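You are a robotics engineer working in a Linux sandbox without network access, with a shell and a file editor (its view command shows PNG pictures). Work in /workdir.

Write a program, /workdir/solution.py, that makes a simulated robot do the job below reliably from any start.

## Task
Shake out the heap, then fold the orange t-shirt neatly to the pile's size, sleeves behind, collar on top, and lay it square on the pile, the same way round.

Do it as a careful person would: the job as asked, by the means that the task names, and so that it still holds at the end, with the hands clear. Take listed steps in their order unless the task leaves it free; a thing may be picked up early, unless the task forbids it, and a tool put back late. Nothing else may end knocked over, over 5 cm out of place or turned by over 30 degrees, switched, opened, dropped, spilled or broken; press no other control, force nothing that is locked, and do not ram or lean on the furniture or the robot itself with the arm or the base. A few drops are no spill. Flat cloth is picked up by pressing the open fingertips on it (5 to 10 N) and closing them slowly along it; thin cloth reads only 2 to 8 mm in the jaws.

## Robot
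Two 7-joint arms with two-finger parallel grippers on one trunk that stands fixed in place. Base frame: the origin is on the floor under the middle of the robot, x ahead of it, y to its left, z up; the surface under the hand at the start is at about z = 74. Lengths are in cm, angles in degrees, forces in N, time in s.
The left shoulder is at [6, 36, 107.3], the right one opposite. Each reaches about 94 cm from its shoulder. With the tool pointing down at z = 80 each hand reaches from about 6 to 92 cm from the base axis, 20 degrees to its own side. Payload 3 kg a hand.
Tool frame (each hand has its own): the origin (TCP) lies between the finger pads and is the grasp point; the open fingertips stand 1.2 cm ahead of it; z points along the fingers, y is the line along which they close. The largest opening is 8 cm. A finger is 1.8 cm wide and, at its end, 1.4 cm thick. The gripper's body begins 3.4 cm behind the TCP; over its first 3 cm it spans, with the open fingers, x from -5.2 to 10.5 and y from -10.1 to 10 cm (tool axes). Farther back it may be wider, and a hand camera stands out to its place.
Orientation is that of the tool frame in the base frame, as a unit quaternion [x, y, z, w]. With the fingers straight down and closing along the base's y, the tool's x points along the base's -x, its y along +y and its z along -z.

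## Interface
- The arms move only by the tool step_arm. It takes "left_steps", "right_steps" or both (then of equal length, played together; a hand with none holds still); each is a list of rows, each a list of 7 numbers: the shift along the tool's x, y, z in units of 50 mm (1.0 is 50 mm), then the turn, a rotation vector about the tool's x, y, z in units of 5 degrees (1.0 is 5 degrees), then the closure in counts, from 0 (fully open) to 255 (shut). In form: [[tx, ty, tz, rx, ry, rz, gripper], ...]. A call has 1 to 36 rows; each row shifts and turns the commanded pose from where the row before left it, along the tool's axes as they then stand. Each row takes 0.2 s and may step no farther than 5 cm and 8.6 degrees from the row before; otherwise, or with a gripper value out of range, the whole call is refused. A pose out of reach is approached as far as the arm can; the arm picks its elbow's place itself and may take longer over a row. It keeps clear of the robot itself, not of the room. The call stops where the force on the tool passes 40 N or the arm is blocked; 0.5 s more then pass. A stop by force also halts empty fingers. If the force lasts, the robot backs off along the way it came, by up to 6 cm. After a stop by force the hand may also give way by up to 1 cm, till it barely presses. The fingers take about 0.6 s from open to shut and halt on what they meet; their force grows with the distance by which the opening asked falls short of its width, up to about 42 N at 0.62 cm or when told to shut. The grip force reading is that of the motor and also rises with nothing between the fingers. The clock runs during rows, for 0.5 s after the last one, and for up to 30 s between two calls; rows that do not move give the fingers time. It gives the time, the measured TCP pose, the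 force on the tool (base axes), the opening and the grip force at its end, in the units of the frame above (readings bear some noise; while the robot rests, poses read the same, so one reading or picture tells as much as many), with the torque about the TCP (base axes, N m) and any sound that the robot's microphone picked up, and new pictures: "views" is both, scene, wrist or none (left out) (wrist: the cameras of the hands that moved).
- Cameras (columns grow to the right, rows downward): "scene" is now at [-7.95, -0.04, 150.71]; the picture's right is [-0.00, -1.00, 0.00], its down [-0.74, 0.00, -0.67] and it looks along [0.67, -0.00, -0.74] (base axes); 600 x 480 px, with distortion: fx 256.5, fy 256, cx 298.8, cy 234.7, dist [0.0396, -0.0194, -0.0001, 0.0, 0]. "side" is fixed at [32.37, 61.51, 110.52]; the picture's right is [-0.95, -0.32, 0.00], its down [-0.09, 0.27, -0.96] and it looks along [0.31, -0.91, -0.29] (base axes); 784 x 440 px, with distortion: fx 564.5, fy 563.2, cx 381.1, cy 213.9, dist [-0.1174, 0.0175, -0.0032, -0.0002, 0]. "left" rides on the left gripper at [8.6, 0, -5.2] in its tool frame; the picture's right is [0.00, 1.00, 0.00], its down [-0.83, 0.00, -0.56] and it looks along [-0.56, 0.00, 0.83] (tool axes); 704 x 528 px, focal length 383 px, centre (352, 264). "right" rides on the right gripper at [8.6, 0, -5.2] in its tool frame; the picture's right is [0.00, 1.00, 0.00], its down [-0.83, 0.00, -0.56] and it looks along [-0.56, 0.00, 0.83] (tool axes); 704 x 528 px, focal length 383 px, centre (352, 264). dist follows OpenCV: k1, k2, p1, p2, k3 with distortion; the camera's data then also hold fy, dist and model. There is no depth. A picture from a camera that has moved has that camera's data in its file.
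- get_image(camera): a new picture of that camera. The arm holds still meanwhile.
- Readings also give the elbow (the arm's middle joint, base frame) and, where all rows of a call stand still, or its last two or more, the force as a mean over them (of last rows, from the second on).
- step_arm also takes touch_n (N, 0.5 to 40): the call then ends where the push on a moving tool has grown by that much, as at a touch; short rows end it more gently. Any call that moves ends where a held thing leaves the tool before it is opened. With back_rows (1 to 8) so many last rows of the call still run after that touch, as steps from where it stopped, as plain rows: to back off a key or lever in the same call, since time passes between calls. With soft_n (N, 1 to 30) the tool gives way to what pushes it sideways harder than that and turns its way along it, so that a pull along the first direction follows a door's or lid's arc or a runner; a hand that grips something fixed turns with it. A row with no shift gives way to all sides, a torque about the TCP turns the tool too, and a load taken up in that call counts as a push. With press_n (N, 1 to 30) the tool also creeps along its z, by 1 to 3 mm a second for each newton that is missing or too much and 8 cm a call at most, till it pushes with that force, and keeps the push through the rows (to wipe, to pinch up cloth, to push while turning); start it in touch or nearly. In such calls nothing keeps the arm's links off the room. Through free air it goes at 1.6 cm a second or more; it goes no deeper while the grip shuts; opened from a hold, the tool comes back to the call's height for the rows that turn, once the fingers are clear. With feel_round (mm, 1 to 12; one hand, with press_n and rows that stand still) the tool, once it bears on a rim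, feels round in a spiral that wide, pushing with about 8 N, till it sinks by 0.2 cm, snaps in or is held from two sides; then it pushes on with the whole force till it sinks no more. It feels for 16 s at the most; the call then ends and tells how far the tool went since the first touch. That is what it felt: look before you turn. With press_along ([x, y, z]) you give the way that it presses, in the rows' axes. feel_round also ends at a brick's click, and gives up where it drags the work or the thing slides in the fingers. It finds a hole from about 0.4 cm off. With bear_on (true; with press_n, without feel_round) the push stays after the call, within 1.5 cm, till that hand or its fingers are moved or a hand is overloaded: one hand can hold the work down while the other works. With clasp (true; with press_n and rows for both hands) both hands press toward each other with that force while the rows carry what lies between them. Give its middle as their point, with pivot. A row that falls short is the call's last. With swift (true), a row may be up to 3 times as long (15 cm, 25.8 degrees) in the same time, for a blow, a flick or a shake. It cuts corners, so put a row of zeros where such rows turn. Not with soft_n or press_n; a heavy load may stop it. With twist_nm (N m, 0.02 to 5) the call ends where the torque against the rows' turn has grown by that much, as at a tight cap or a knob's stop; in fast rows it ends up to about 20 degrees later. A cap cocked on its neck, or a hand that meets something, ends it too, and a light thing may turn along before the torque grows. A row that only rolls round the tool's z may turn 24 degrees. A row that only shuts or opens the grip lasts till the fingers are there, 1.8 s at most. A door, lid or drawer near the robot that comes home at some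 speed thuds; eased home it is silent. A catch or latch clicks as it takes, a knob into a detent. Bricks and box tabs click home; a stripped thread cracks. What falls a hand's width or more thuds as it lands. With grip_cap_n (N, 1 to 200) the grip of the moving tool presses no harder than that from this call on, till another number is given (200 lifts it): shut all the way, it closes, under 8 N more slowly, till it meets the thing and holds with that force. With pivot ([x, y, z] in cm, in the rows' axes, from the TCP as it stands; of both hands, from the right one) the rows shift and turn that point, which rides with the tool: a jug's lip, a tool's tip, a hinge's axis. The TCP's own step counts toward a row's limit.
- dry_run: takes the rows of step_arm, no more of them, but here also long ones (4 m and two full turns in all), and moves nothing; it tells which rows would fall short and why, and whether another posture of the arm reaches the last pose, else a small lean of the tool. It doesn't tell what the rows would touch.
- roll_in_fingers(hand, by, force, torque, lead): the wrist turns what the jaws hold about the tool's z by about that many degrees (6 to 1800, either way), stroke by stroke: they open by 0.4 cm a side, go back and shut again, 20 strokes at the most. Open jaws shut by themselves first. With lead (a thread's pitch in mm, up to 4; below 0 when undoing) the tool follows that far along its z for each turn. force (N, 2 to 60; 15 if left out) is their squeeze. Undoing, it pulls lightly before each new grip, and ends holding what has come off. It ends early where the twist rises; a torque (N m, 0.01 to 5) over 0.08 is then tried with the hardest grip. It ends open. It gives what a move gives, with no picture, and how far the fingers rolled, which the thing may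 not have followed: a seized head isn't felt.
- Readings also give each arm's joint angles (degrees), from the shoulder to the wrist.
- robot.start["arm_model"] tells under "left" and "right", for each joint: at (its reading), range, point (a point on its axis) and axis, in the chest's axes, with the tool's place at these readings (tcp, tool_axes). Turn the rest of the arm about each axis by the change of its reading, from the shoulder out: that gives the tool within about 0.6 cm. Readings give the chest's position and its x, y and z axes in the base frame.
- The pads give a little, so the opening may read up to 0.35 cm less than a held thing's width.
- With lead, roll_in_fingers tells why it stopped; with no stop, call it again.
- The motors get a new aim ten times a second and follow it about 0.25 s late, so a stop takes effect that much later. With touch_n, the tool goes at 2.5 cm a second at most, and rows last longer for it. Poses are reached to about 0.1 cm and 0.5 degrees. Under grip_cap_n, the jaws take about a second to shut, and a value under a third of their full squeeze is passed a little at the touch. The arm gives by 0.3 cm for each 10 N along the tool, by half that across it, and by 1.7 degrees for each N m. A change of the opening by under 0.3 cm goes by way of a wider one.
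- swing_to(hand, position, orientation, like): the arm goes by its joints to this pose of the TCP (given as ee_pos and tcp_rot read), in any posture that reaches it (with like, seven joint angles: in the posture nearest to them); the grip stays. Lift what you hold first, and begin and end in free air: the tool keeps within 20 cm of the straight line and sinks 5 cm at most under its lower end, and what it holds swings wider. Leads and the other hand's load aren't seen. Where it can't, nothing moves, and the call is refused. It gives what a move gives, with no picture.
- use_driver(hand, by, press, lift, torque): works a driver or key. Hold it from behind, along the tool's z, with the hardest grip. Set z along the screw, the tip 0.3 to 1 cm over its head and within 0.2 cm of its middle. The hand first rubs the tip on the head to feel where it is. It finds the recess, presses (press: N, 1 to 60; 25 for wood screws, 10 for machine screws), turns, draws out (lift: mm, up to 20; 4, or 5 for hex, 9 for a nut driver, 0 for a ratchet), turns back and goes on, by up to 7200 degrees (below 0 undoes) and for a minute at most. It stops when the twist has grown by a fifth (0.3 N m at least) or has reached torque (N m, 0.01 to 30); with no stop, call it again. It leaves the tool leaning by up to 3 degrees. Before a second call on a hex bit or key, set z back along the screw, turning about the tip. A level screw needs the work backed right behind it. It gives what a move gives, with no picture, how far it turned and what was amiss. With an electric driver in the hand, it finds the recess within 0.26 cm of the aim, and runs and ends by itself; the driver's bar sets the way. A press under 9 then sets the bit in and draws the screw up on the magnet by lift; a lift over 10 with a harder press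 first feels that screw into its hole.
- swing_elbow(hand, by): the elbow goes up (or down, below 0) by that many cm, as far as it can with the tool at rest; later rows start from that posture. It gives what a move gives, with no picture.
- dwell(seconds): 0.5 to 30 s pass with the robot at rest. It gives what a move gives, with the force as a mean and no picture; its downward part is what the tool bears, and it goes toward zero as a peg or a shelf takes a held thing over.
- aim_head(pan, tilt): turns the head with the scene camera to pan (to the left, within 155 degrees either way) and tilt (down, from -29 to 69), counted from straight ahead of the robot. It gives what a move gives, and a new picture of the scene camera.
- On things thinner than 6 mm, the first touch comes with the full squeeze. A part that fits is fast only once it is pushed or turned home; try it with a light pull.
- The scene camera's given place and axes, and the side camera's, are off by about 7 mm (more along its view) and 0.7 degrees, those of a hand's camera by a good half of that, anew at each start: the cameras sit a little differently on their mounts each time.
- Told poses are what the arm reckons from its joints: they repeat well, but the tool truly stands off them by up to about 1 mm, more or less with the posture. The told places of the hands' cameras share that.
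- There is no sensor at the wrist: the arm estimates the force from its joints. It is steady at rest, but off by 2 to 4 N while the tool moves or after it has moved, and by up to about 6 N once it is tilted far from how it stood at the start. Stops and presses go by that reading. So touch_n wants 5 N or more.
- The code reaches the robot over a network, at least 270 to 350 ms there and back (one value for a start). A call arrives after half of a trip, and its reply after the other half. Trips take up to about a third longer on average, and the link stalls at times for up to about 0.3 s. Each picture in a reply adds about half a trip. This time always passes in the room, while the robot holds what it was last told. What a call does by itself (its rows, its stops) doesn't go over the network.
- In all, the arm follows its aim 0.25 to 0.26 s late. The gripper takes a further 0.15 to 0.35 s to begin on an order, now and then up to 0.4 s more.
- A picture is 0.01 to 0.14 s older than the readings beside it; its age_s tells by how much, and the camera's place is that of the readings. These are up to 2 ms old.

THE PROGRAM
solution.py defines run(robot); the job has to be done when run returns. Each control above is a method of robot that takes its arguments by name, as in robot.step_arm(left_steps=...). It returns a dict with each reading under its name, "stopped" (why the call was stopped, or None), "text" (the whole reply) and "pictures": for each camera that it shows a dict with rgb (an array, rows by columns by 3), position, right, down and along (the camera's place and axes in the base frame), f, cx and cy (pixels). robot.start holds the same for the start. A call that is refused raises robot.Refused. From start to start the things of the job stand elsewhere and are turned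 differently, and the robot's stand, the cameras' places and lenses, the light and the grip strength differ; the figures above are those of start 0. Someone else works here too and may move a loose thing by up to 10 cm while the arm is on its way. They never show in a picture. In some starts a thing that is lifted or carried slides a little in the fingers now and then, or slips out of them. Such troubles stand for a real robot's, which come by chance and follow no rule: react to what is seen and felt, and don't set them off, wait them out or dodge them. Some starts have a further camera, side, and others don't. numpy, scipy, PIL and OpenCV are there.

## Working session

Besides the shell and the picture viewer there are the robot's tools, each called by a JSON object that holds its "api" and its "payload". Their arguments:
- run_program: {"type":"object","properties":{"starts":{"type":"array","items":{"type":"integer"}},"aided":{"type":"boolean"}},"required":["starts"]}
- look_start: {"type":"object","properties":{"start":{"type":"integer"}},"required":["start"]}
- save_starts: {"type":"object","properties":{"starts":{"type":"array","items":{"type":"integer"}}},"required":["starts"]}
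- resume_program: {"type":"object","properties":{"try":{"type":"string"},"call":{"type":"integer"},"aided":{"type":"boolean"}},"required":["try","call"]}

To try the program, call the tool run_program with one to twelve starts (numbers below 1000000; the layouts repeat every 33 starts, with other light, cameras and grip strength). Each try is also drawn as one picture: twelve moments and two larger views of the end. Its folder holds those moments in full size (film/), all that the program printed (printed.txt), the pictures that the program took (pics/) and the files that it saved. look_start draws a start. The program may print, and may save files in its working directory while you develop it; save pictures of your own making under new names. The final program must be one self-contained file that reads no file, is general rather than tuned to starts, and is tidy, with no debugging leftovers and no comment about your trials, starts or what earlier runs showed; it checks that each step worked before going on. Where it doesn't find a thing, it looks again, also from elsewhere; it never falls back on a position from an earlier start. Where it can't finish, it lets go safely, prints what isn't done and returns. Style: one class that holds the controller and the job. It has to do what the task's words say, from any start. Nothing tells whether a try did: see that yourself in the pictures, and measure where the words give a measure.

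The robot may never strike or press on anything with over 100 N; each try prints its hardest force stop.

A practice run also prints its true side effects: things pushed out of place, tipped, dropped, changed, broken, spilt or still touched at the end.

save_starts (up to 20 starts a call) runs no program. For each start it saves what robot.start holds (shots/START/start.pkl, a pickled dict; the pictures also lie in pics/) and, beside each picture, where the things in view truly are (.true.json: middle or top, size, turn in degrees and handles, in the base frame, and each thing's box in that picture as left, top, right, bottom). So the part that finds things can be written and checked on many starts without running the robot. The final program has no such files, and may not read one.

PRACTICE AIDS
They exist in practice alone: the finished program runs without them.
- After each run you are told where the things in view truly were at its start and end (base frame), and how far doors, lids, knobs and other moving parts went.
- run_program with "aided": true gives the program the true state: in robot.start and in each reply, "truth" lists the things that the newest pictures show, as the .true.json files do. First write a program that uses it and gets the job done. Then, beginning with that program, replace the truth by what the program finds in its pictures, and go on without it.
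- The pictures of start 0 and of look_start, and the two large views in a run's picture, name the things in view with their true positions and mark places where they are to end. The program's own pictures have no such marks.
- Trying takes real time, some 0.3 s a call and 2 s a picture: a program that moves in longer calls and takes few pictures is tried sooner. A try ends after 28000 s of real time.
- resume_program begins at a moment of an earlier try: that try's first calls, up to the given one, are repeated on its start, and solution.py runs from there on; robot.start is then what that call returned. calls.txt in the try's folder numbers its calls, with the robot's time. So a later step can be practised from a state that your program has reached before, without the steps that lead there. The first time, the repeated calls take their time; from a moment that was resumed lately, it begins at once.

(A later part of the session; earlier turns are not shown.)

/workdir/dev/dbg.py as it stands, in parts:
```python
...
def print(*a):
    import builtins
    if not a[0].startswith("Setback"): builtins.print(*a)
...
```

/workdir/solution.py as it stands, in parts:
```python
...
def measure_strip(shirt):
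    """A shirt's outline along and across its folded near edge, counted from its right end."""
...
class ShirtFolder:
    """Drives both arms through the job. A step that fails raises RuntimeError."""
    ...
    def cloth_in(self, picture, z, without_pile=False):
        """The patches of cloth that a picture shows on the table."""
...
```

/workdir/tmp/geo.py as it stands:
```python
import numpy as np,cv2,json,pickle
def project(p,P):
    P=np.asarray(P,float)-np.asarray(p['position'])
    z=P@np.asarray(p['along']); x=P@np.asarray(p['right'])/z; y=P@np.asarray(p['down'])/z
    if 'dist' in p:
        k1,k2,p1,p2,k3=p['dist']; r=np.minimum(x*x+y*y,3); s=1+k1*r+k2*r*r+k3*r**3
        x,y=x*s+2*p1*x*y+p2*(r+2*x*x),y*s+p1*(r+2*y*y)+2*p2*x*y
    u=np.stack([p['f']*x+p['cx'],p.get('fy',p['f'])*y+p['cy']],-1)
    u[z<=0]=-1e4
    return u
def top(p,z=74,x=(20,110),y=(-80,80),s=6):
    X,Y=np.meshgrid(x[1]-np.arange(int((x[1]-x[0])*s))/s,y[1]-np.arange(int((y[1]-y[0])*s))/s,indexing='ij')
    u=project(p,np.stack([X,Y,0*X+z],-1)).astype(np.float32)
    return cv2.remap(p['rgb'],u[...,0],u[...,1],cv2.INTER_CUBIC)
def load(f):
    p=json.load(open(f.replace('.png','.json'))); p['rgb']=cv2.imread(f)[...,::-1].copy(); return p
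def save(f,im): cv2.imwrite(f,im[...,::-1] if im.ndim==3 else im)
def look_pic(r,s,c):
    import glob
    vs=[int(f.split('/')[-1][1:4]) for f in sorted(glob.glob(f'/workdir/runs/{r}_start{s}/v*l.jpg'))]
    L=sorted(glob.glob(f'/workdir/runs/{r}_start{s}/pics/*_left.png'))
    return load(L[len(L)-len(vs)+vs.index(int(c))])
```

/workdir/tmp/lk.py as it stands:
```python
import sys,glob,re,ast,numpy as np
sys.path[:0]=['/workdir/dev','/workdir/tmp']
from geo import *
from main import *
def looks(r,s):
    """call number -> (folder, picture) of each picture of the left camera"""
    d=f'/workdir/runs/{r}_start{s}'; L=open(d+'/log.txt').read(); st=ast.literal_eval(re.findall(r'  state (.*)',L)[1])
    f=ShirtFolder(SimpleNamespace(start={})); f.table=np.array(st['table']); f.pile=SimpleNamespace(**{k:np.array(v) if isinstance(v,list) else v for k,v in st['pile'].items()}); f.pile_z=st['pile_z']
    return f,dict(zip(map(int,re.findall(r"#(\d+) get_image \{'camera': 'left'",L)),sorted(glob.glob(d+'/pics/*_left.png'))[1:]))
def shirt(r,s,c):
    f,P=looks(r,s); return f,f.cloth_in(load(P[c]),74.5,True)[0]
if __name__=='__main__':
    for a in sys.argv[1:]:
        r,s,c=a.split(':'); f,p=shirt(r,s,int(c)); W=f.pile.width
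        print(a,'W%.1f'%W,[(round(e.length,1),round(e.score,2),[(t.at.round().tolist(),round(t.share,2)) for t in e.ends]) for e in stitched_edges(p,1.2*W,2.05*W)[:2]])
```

View /workdir/tmp/m.png

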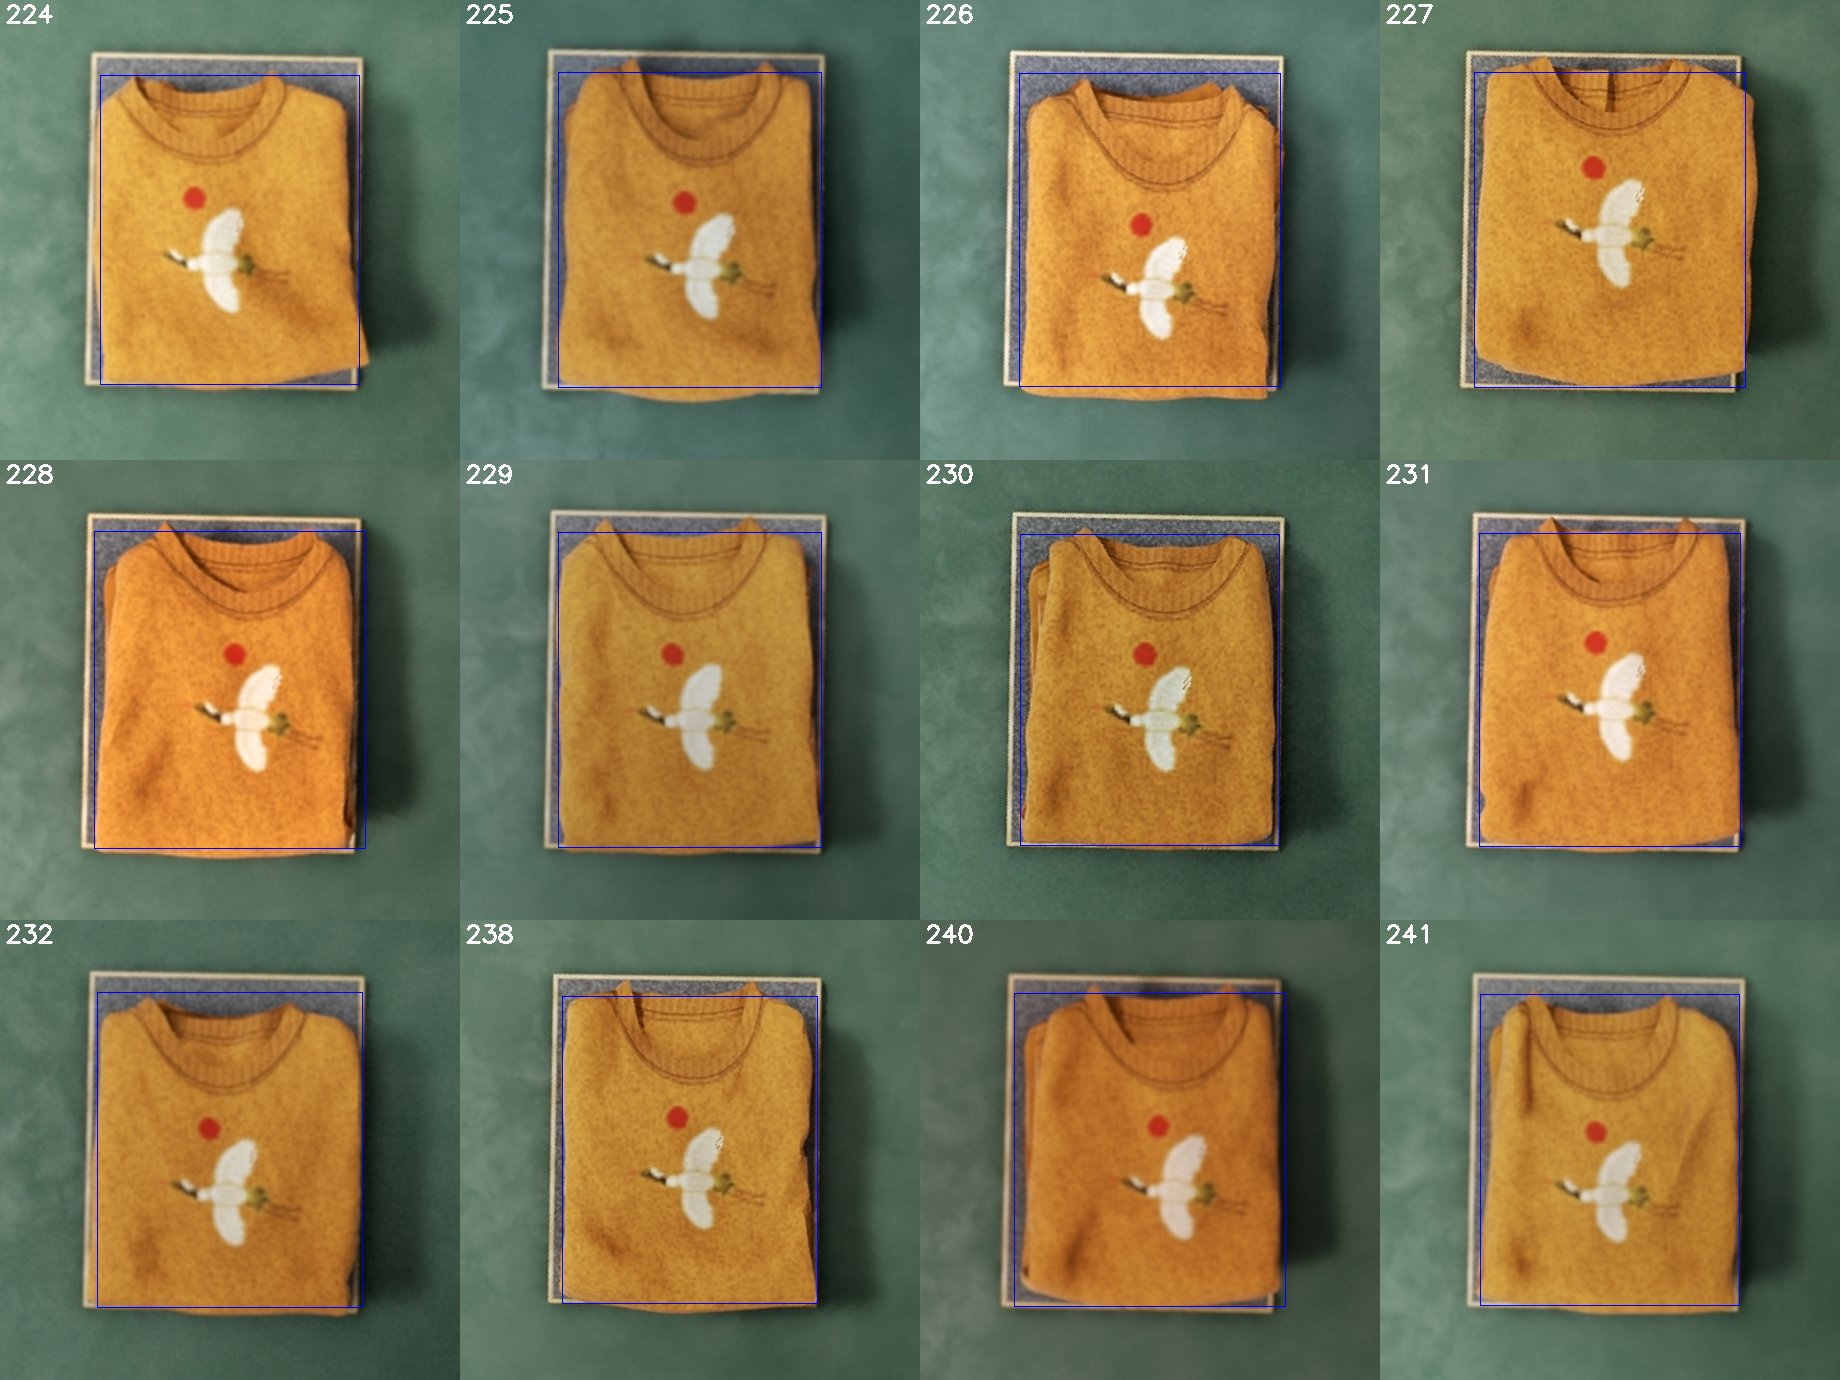

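View /workdir/tmp/m238.png

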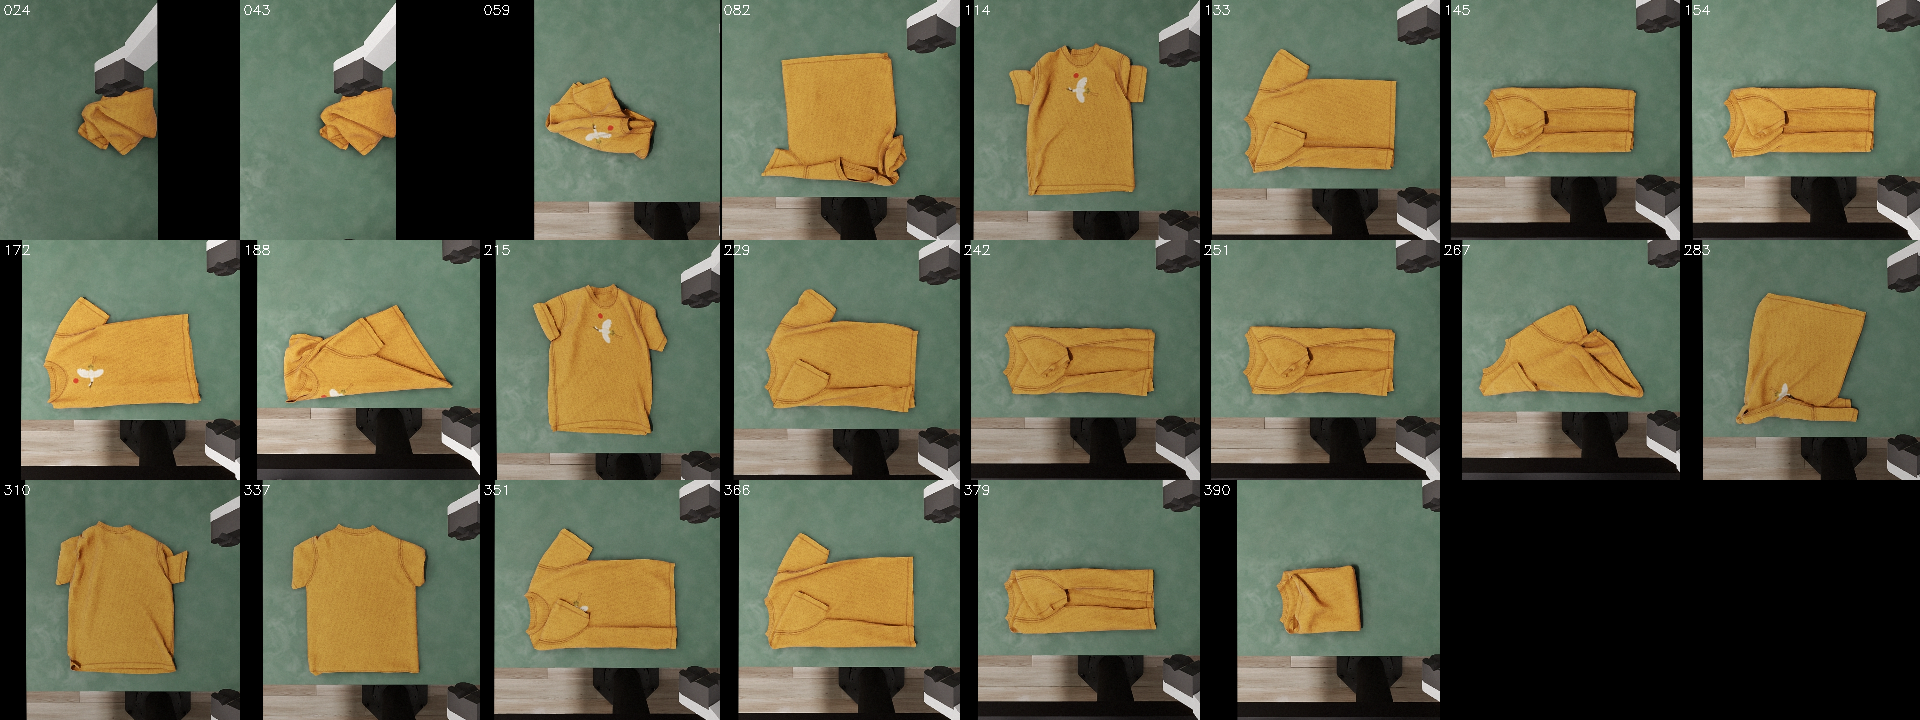

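View /workdir/runs/045_start227/film.png

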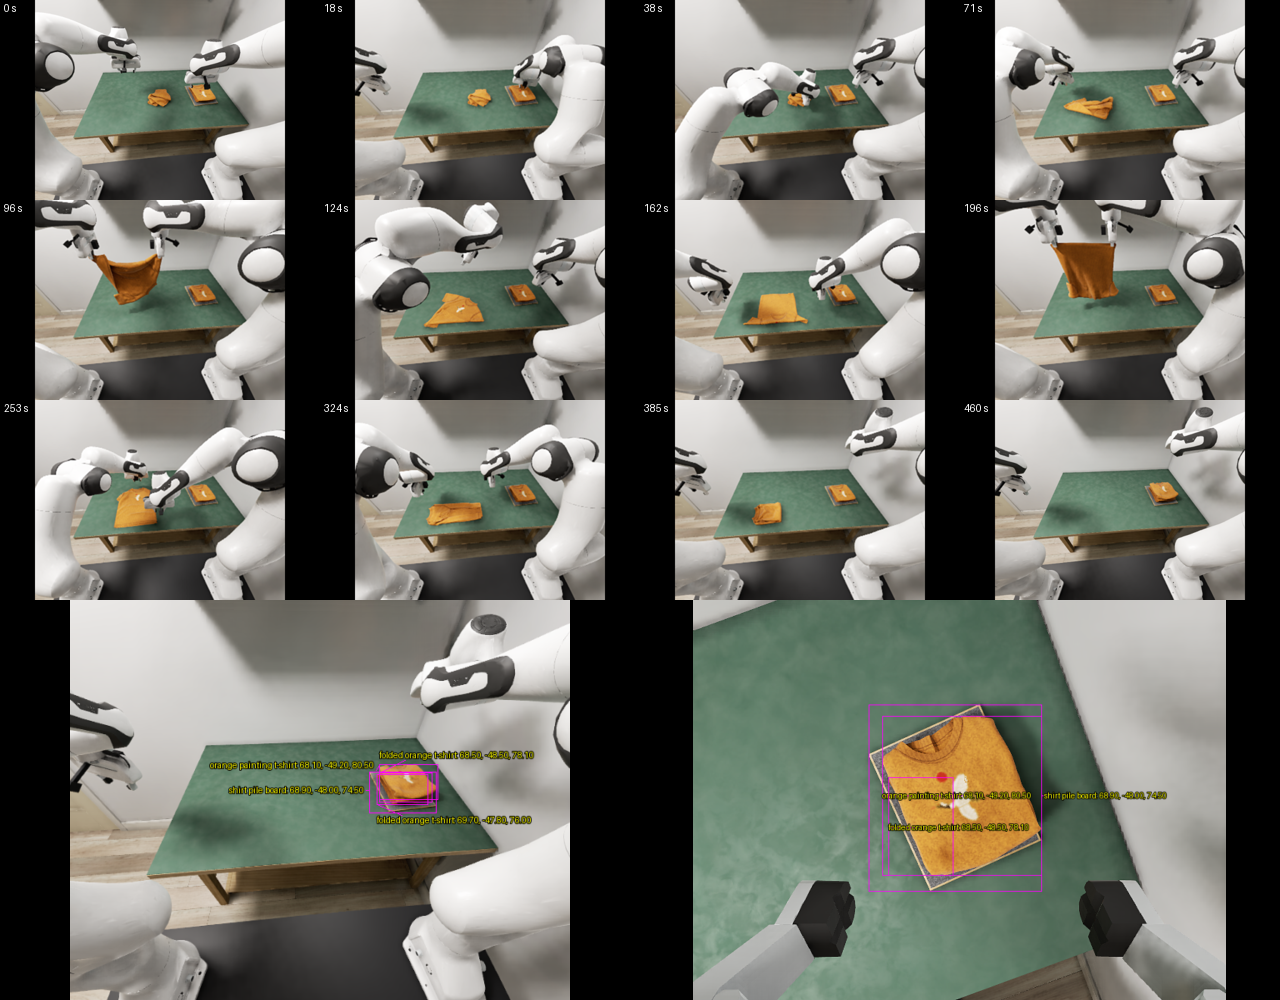

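```bash
cd /workdir; cmp solution.py runs/045_start241/solution.py && cmp solution.py runs/044_start212/solution.py && echo "solution.py is the file that ran"; grep -n "print(" solution.py; grep -hvE "^[0-9]+ [0-9.]+ s \w+$" runs/045_start{228,229,230,238}/calls.txt | head; cd tmp; python3 - <<'E'
from lk import *
for k in (145,242,379):
    p=load(f'../runs/045_start238/pics/{k}_left.png'); f=ShirtFolder(SimpleNamespace(start={})); f.table=np.array([[25,-80],[105,80.]])
    s=measure_strip(f.cloth_in(p,74.5)[0]); print(k,*['%.2f'%v for v in (s.length,s.hem_width,s.waist_width,s.frame.width,s.frame.fill)])
E
```

```text
solution.py is the file that ran
916:        print("Setback:", setback)
949:        print("Not done:", undone)
145 44.17 18.39 19.12 20.31 0.90
242 44.08 18.65 18.98 20.10 0.93
379 43.75 17.54 18.05 18.93 0.94
```

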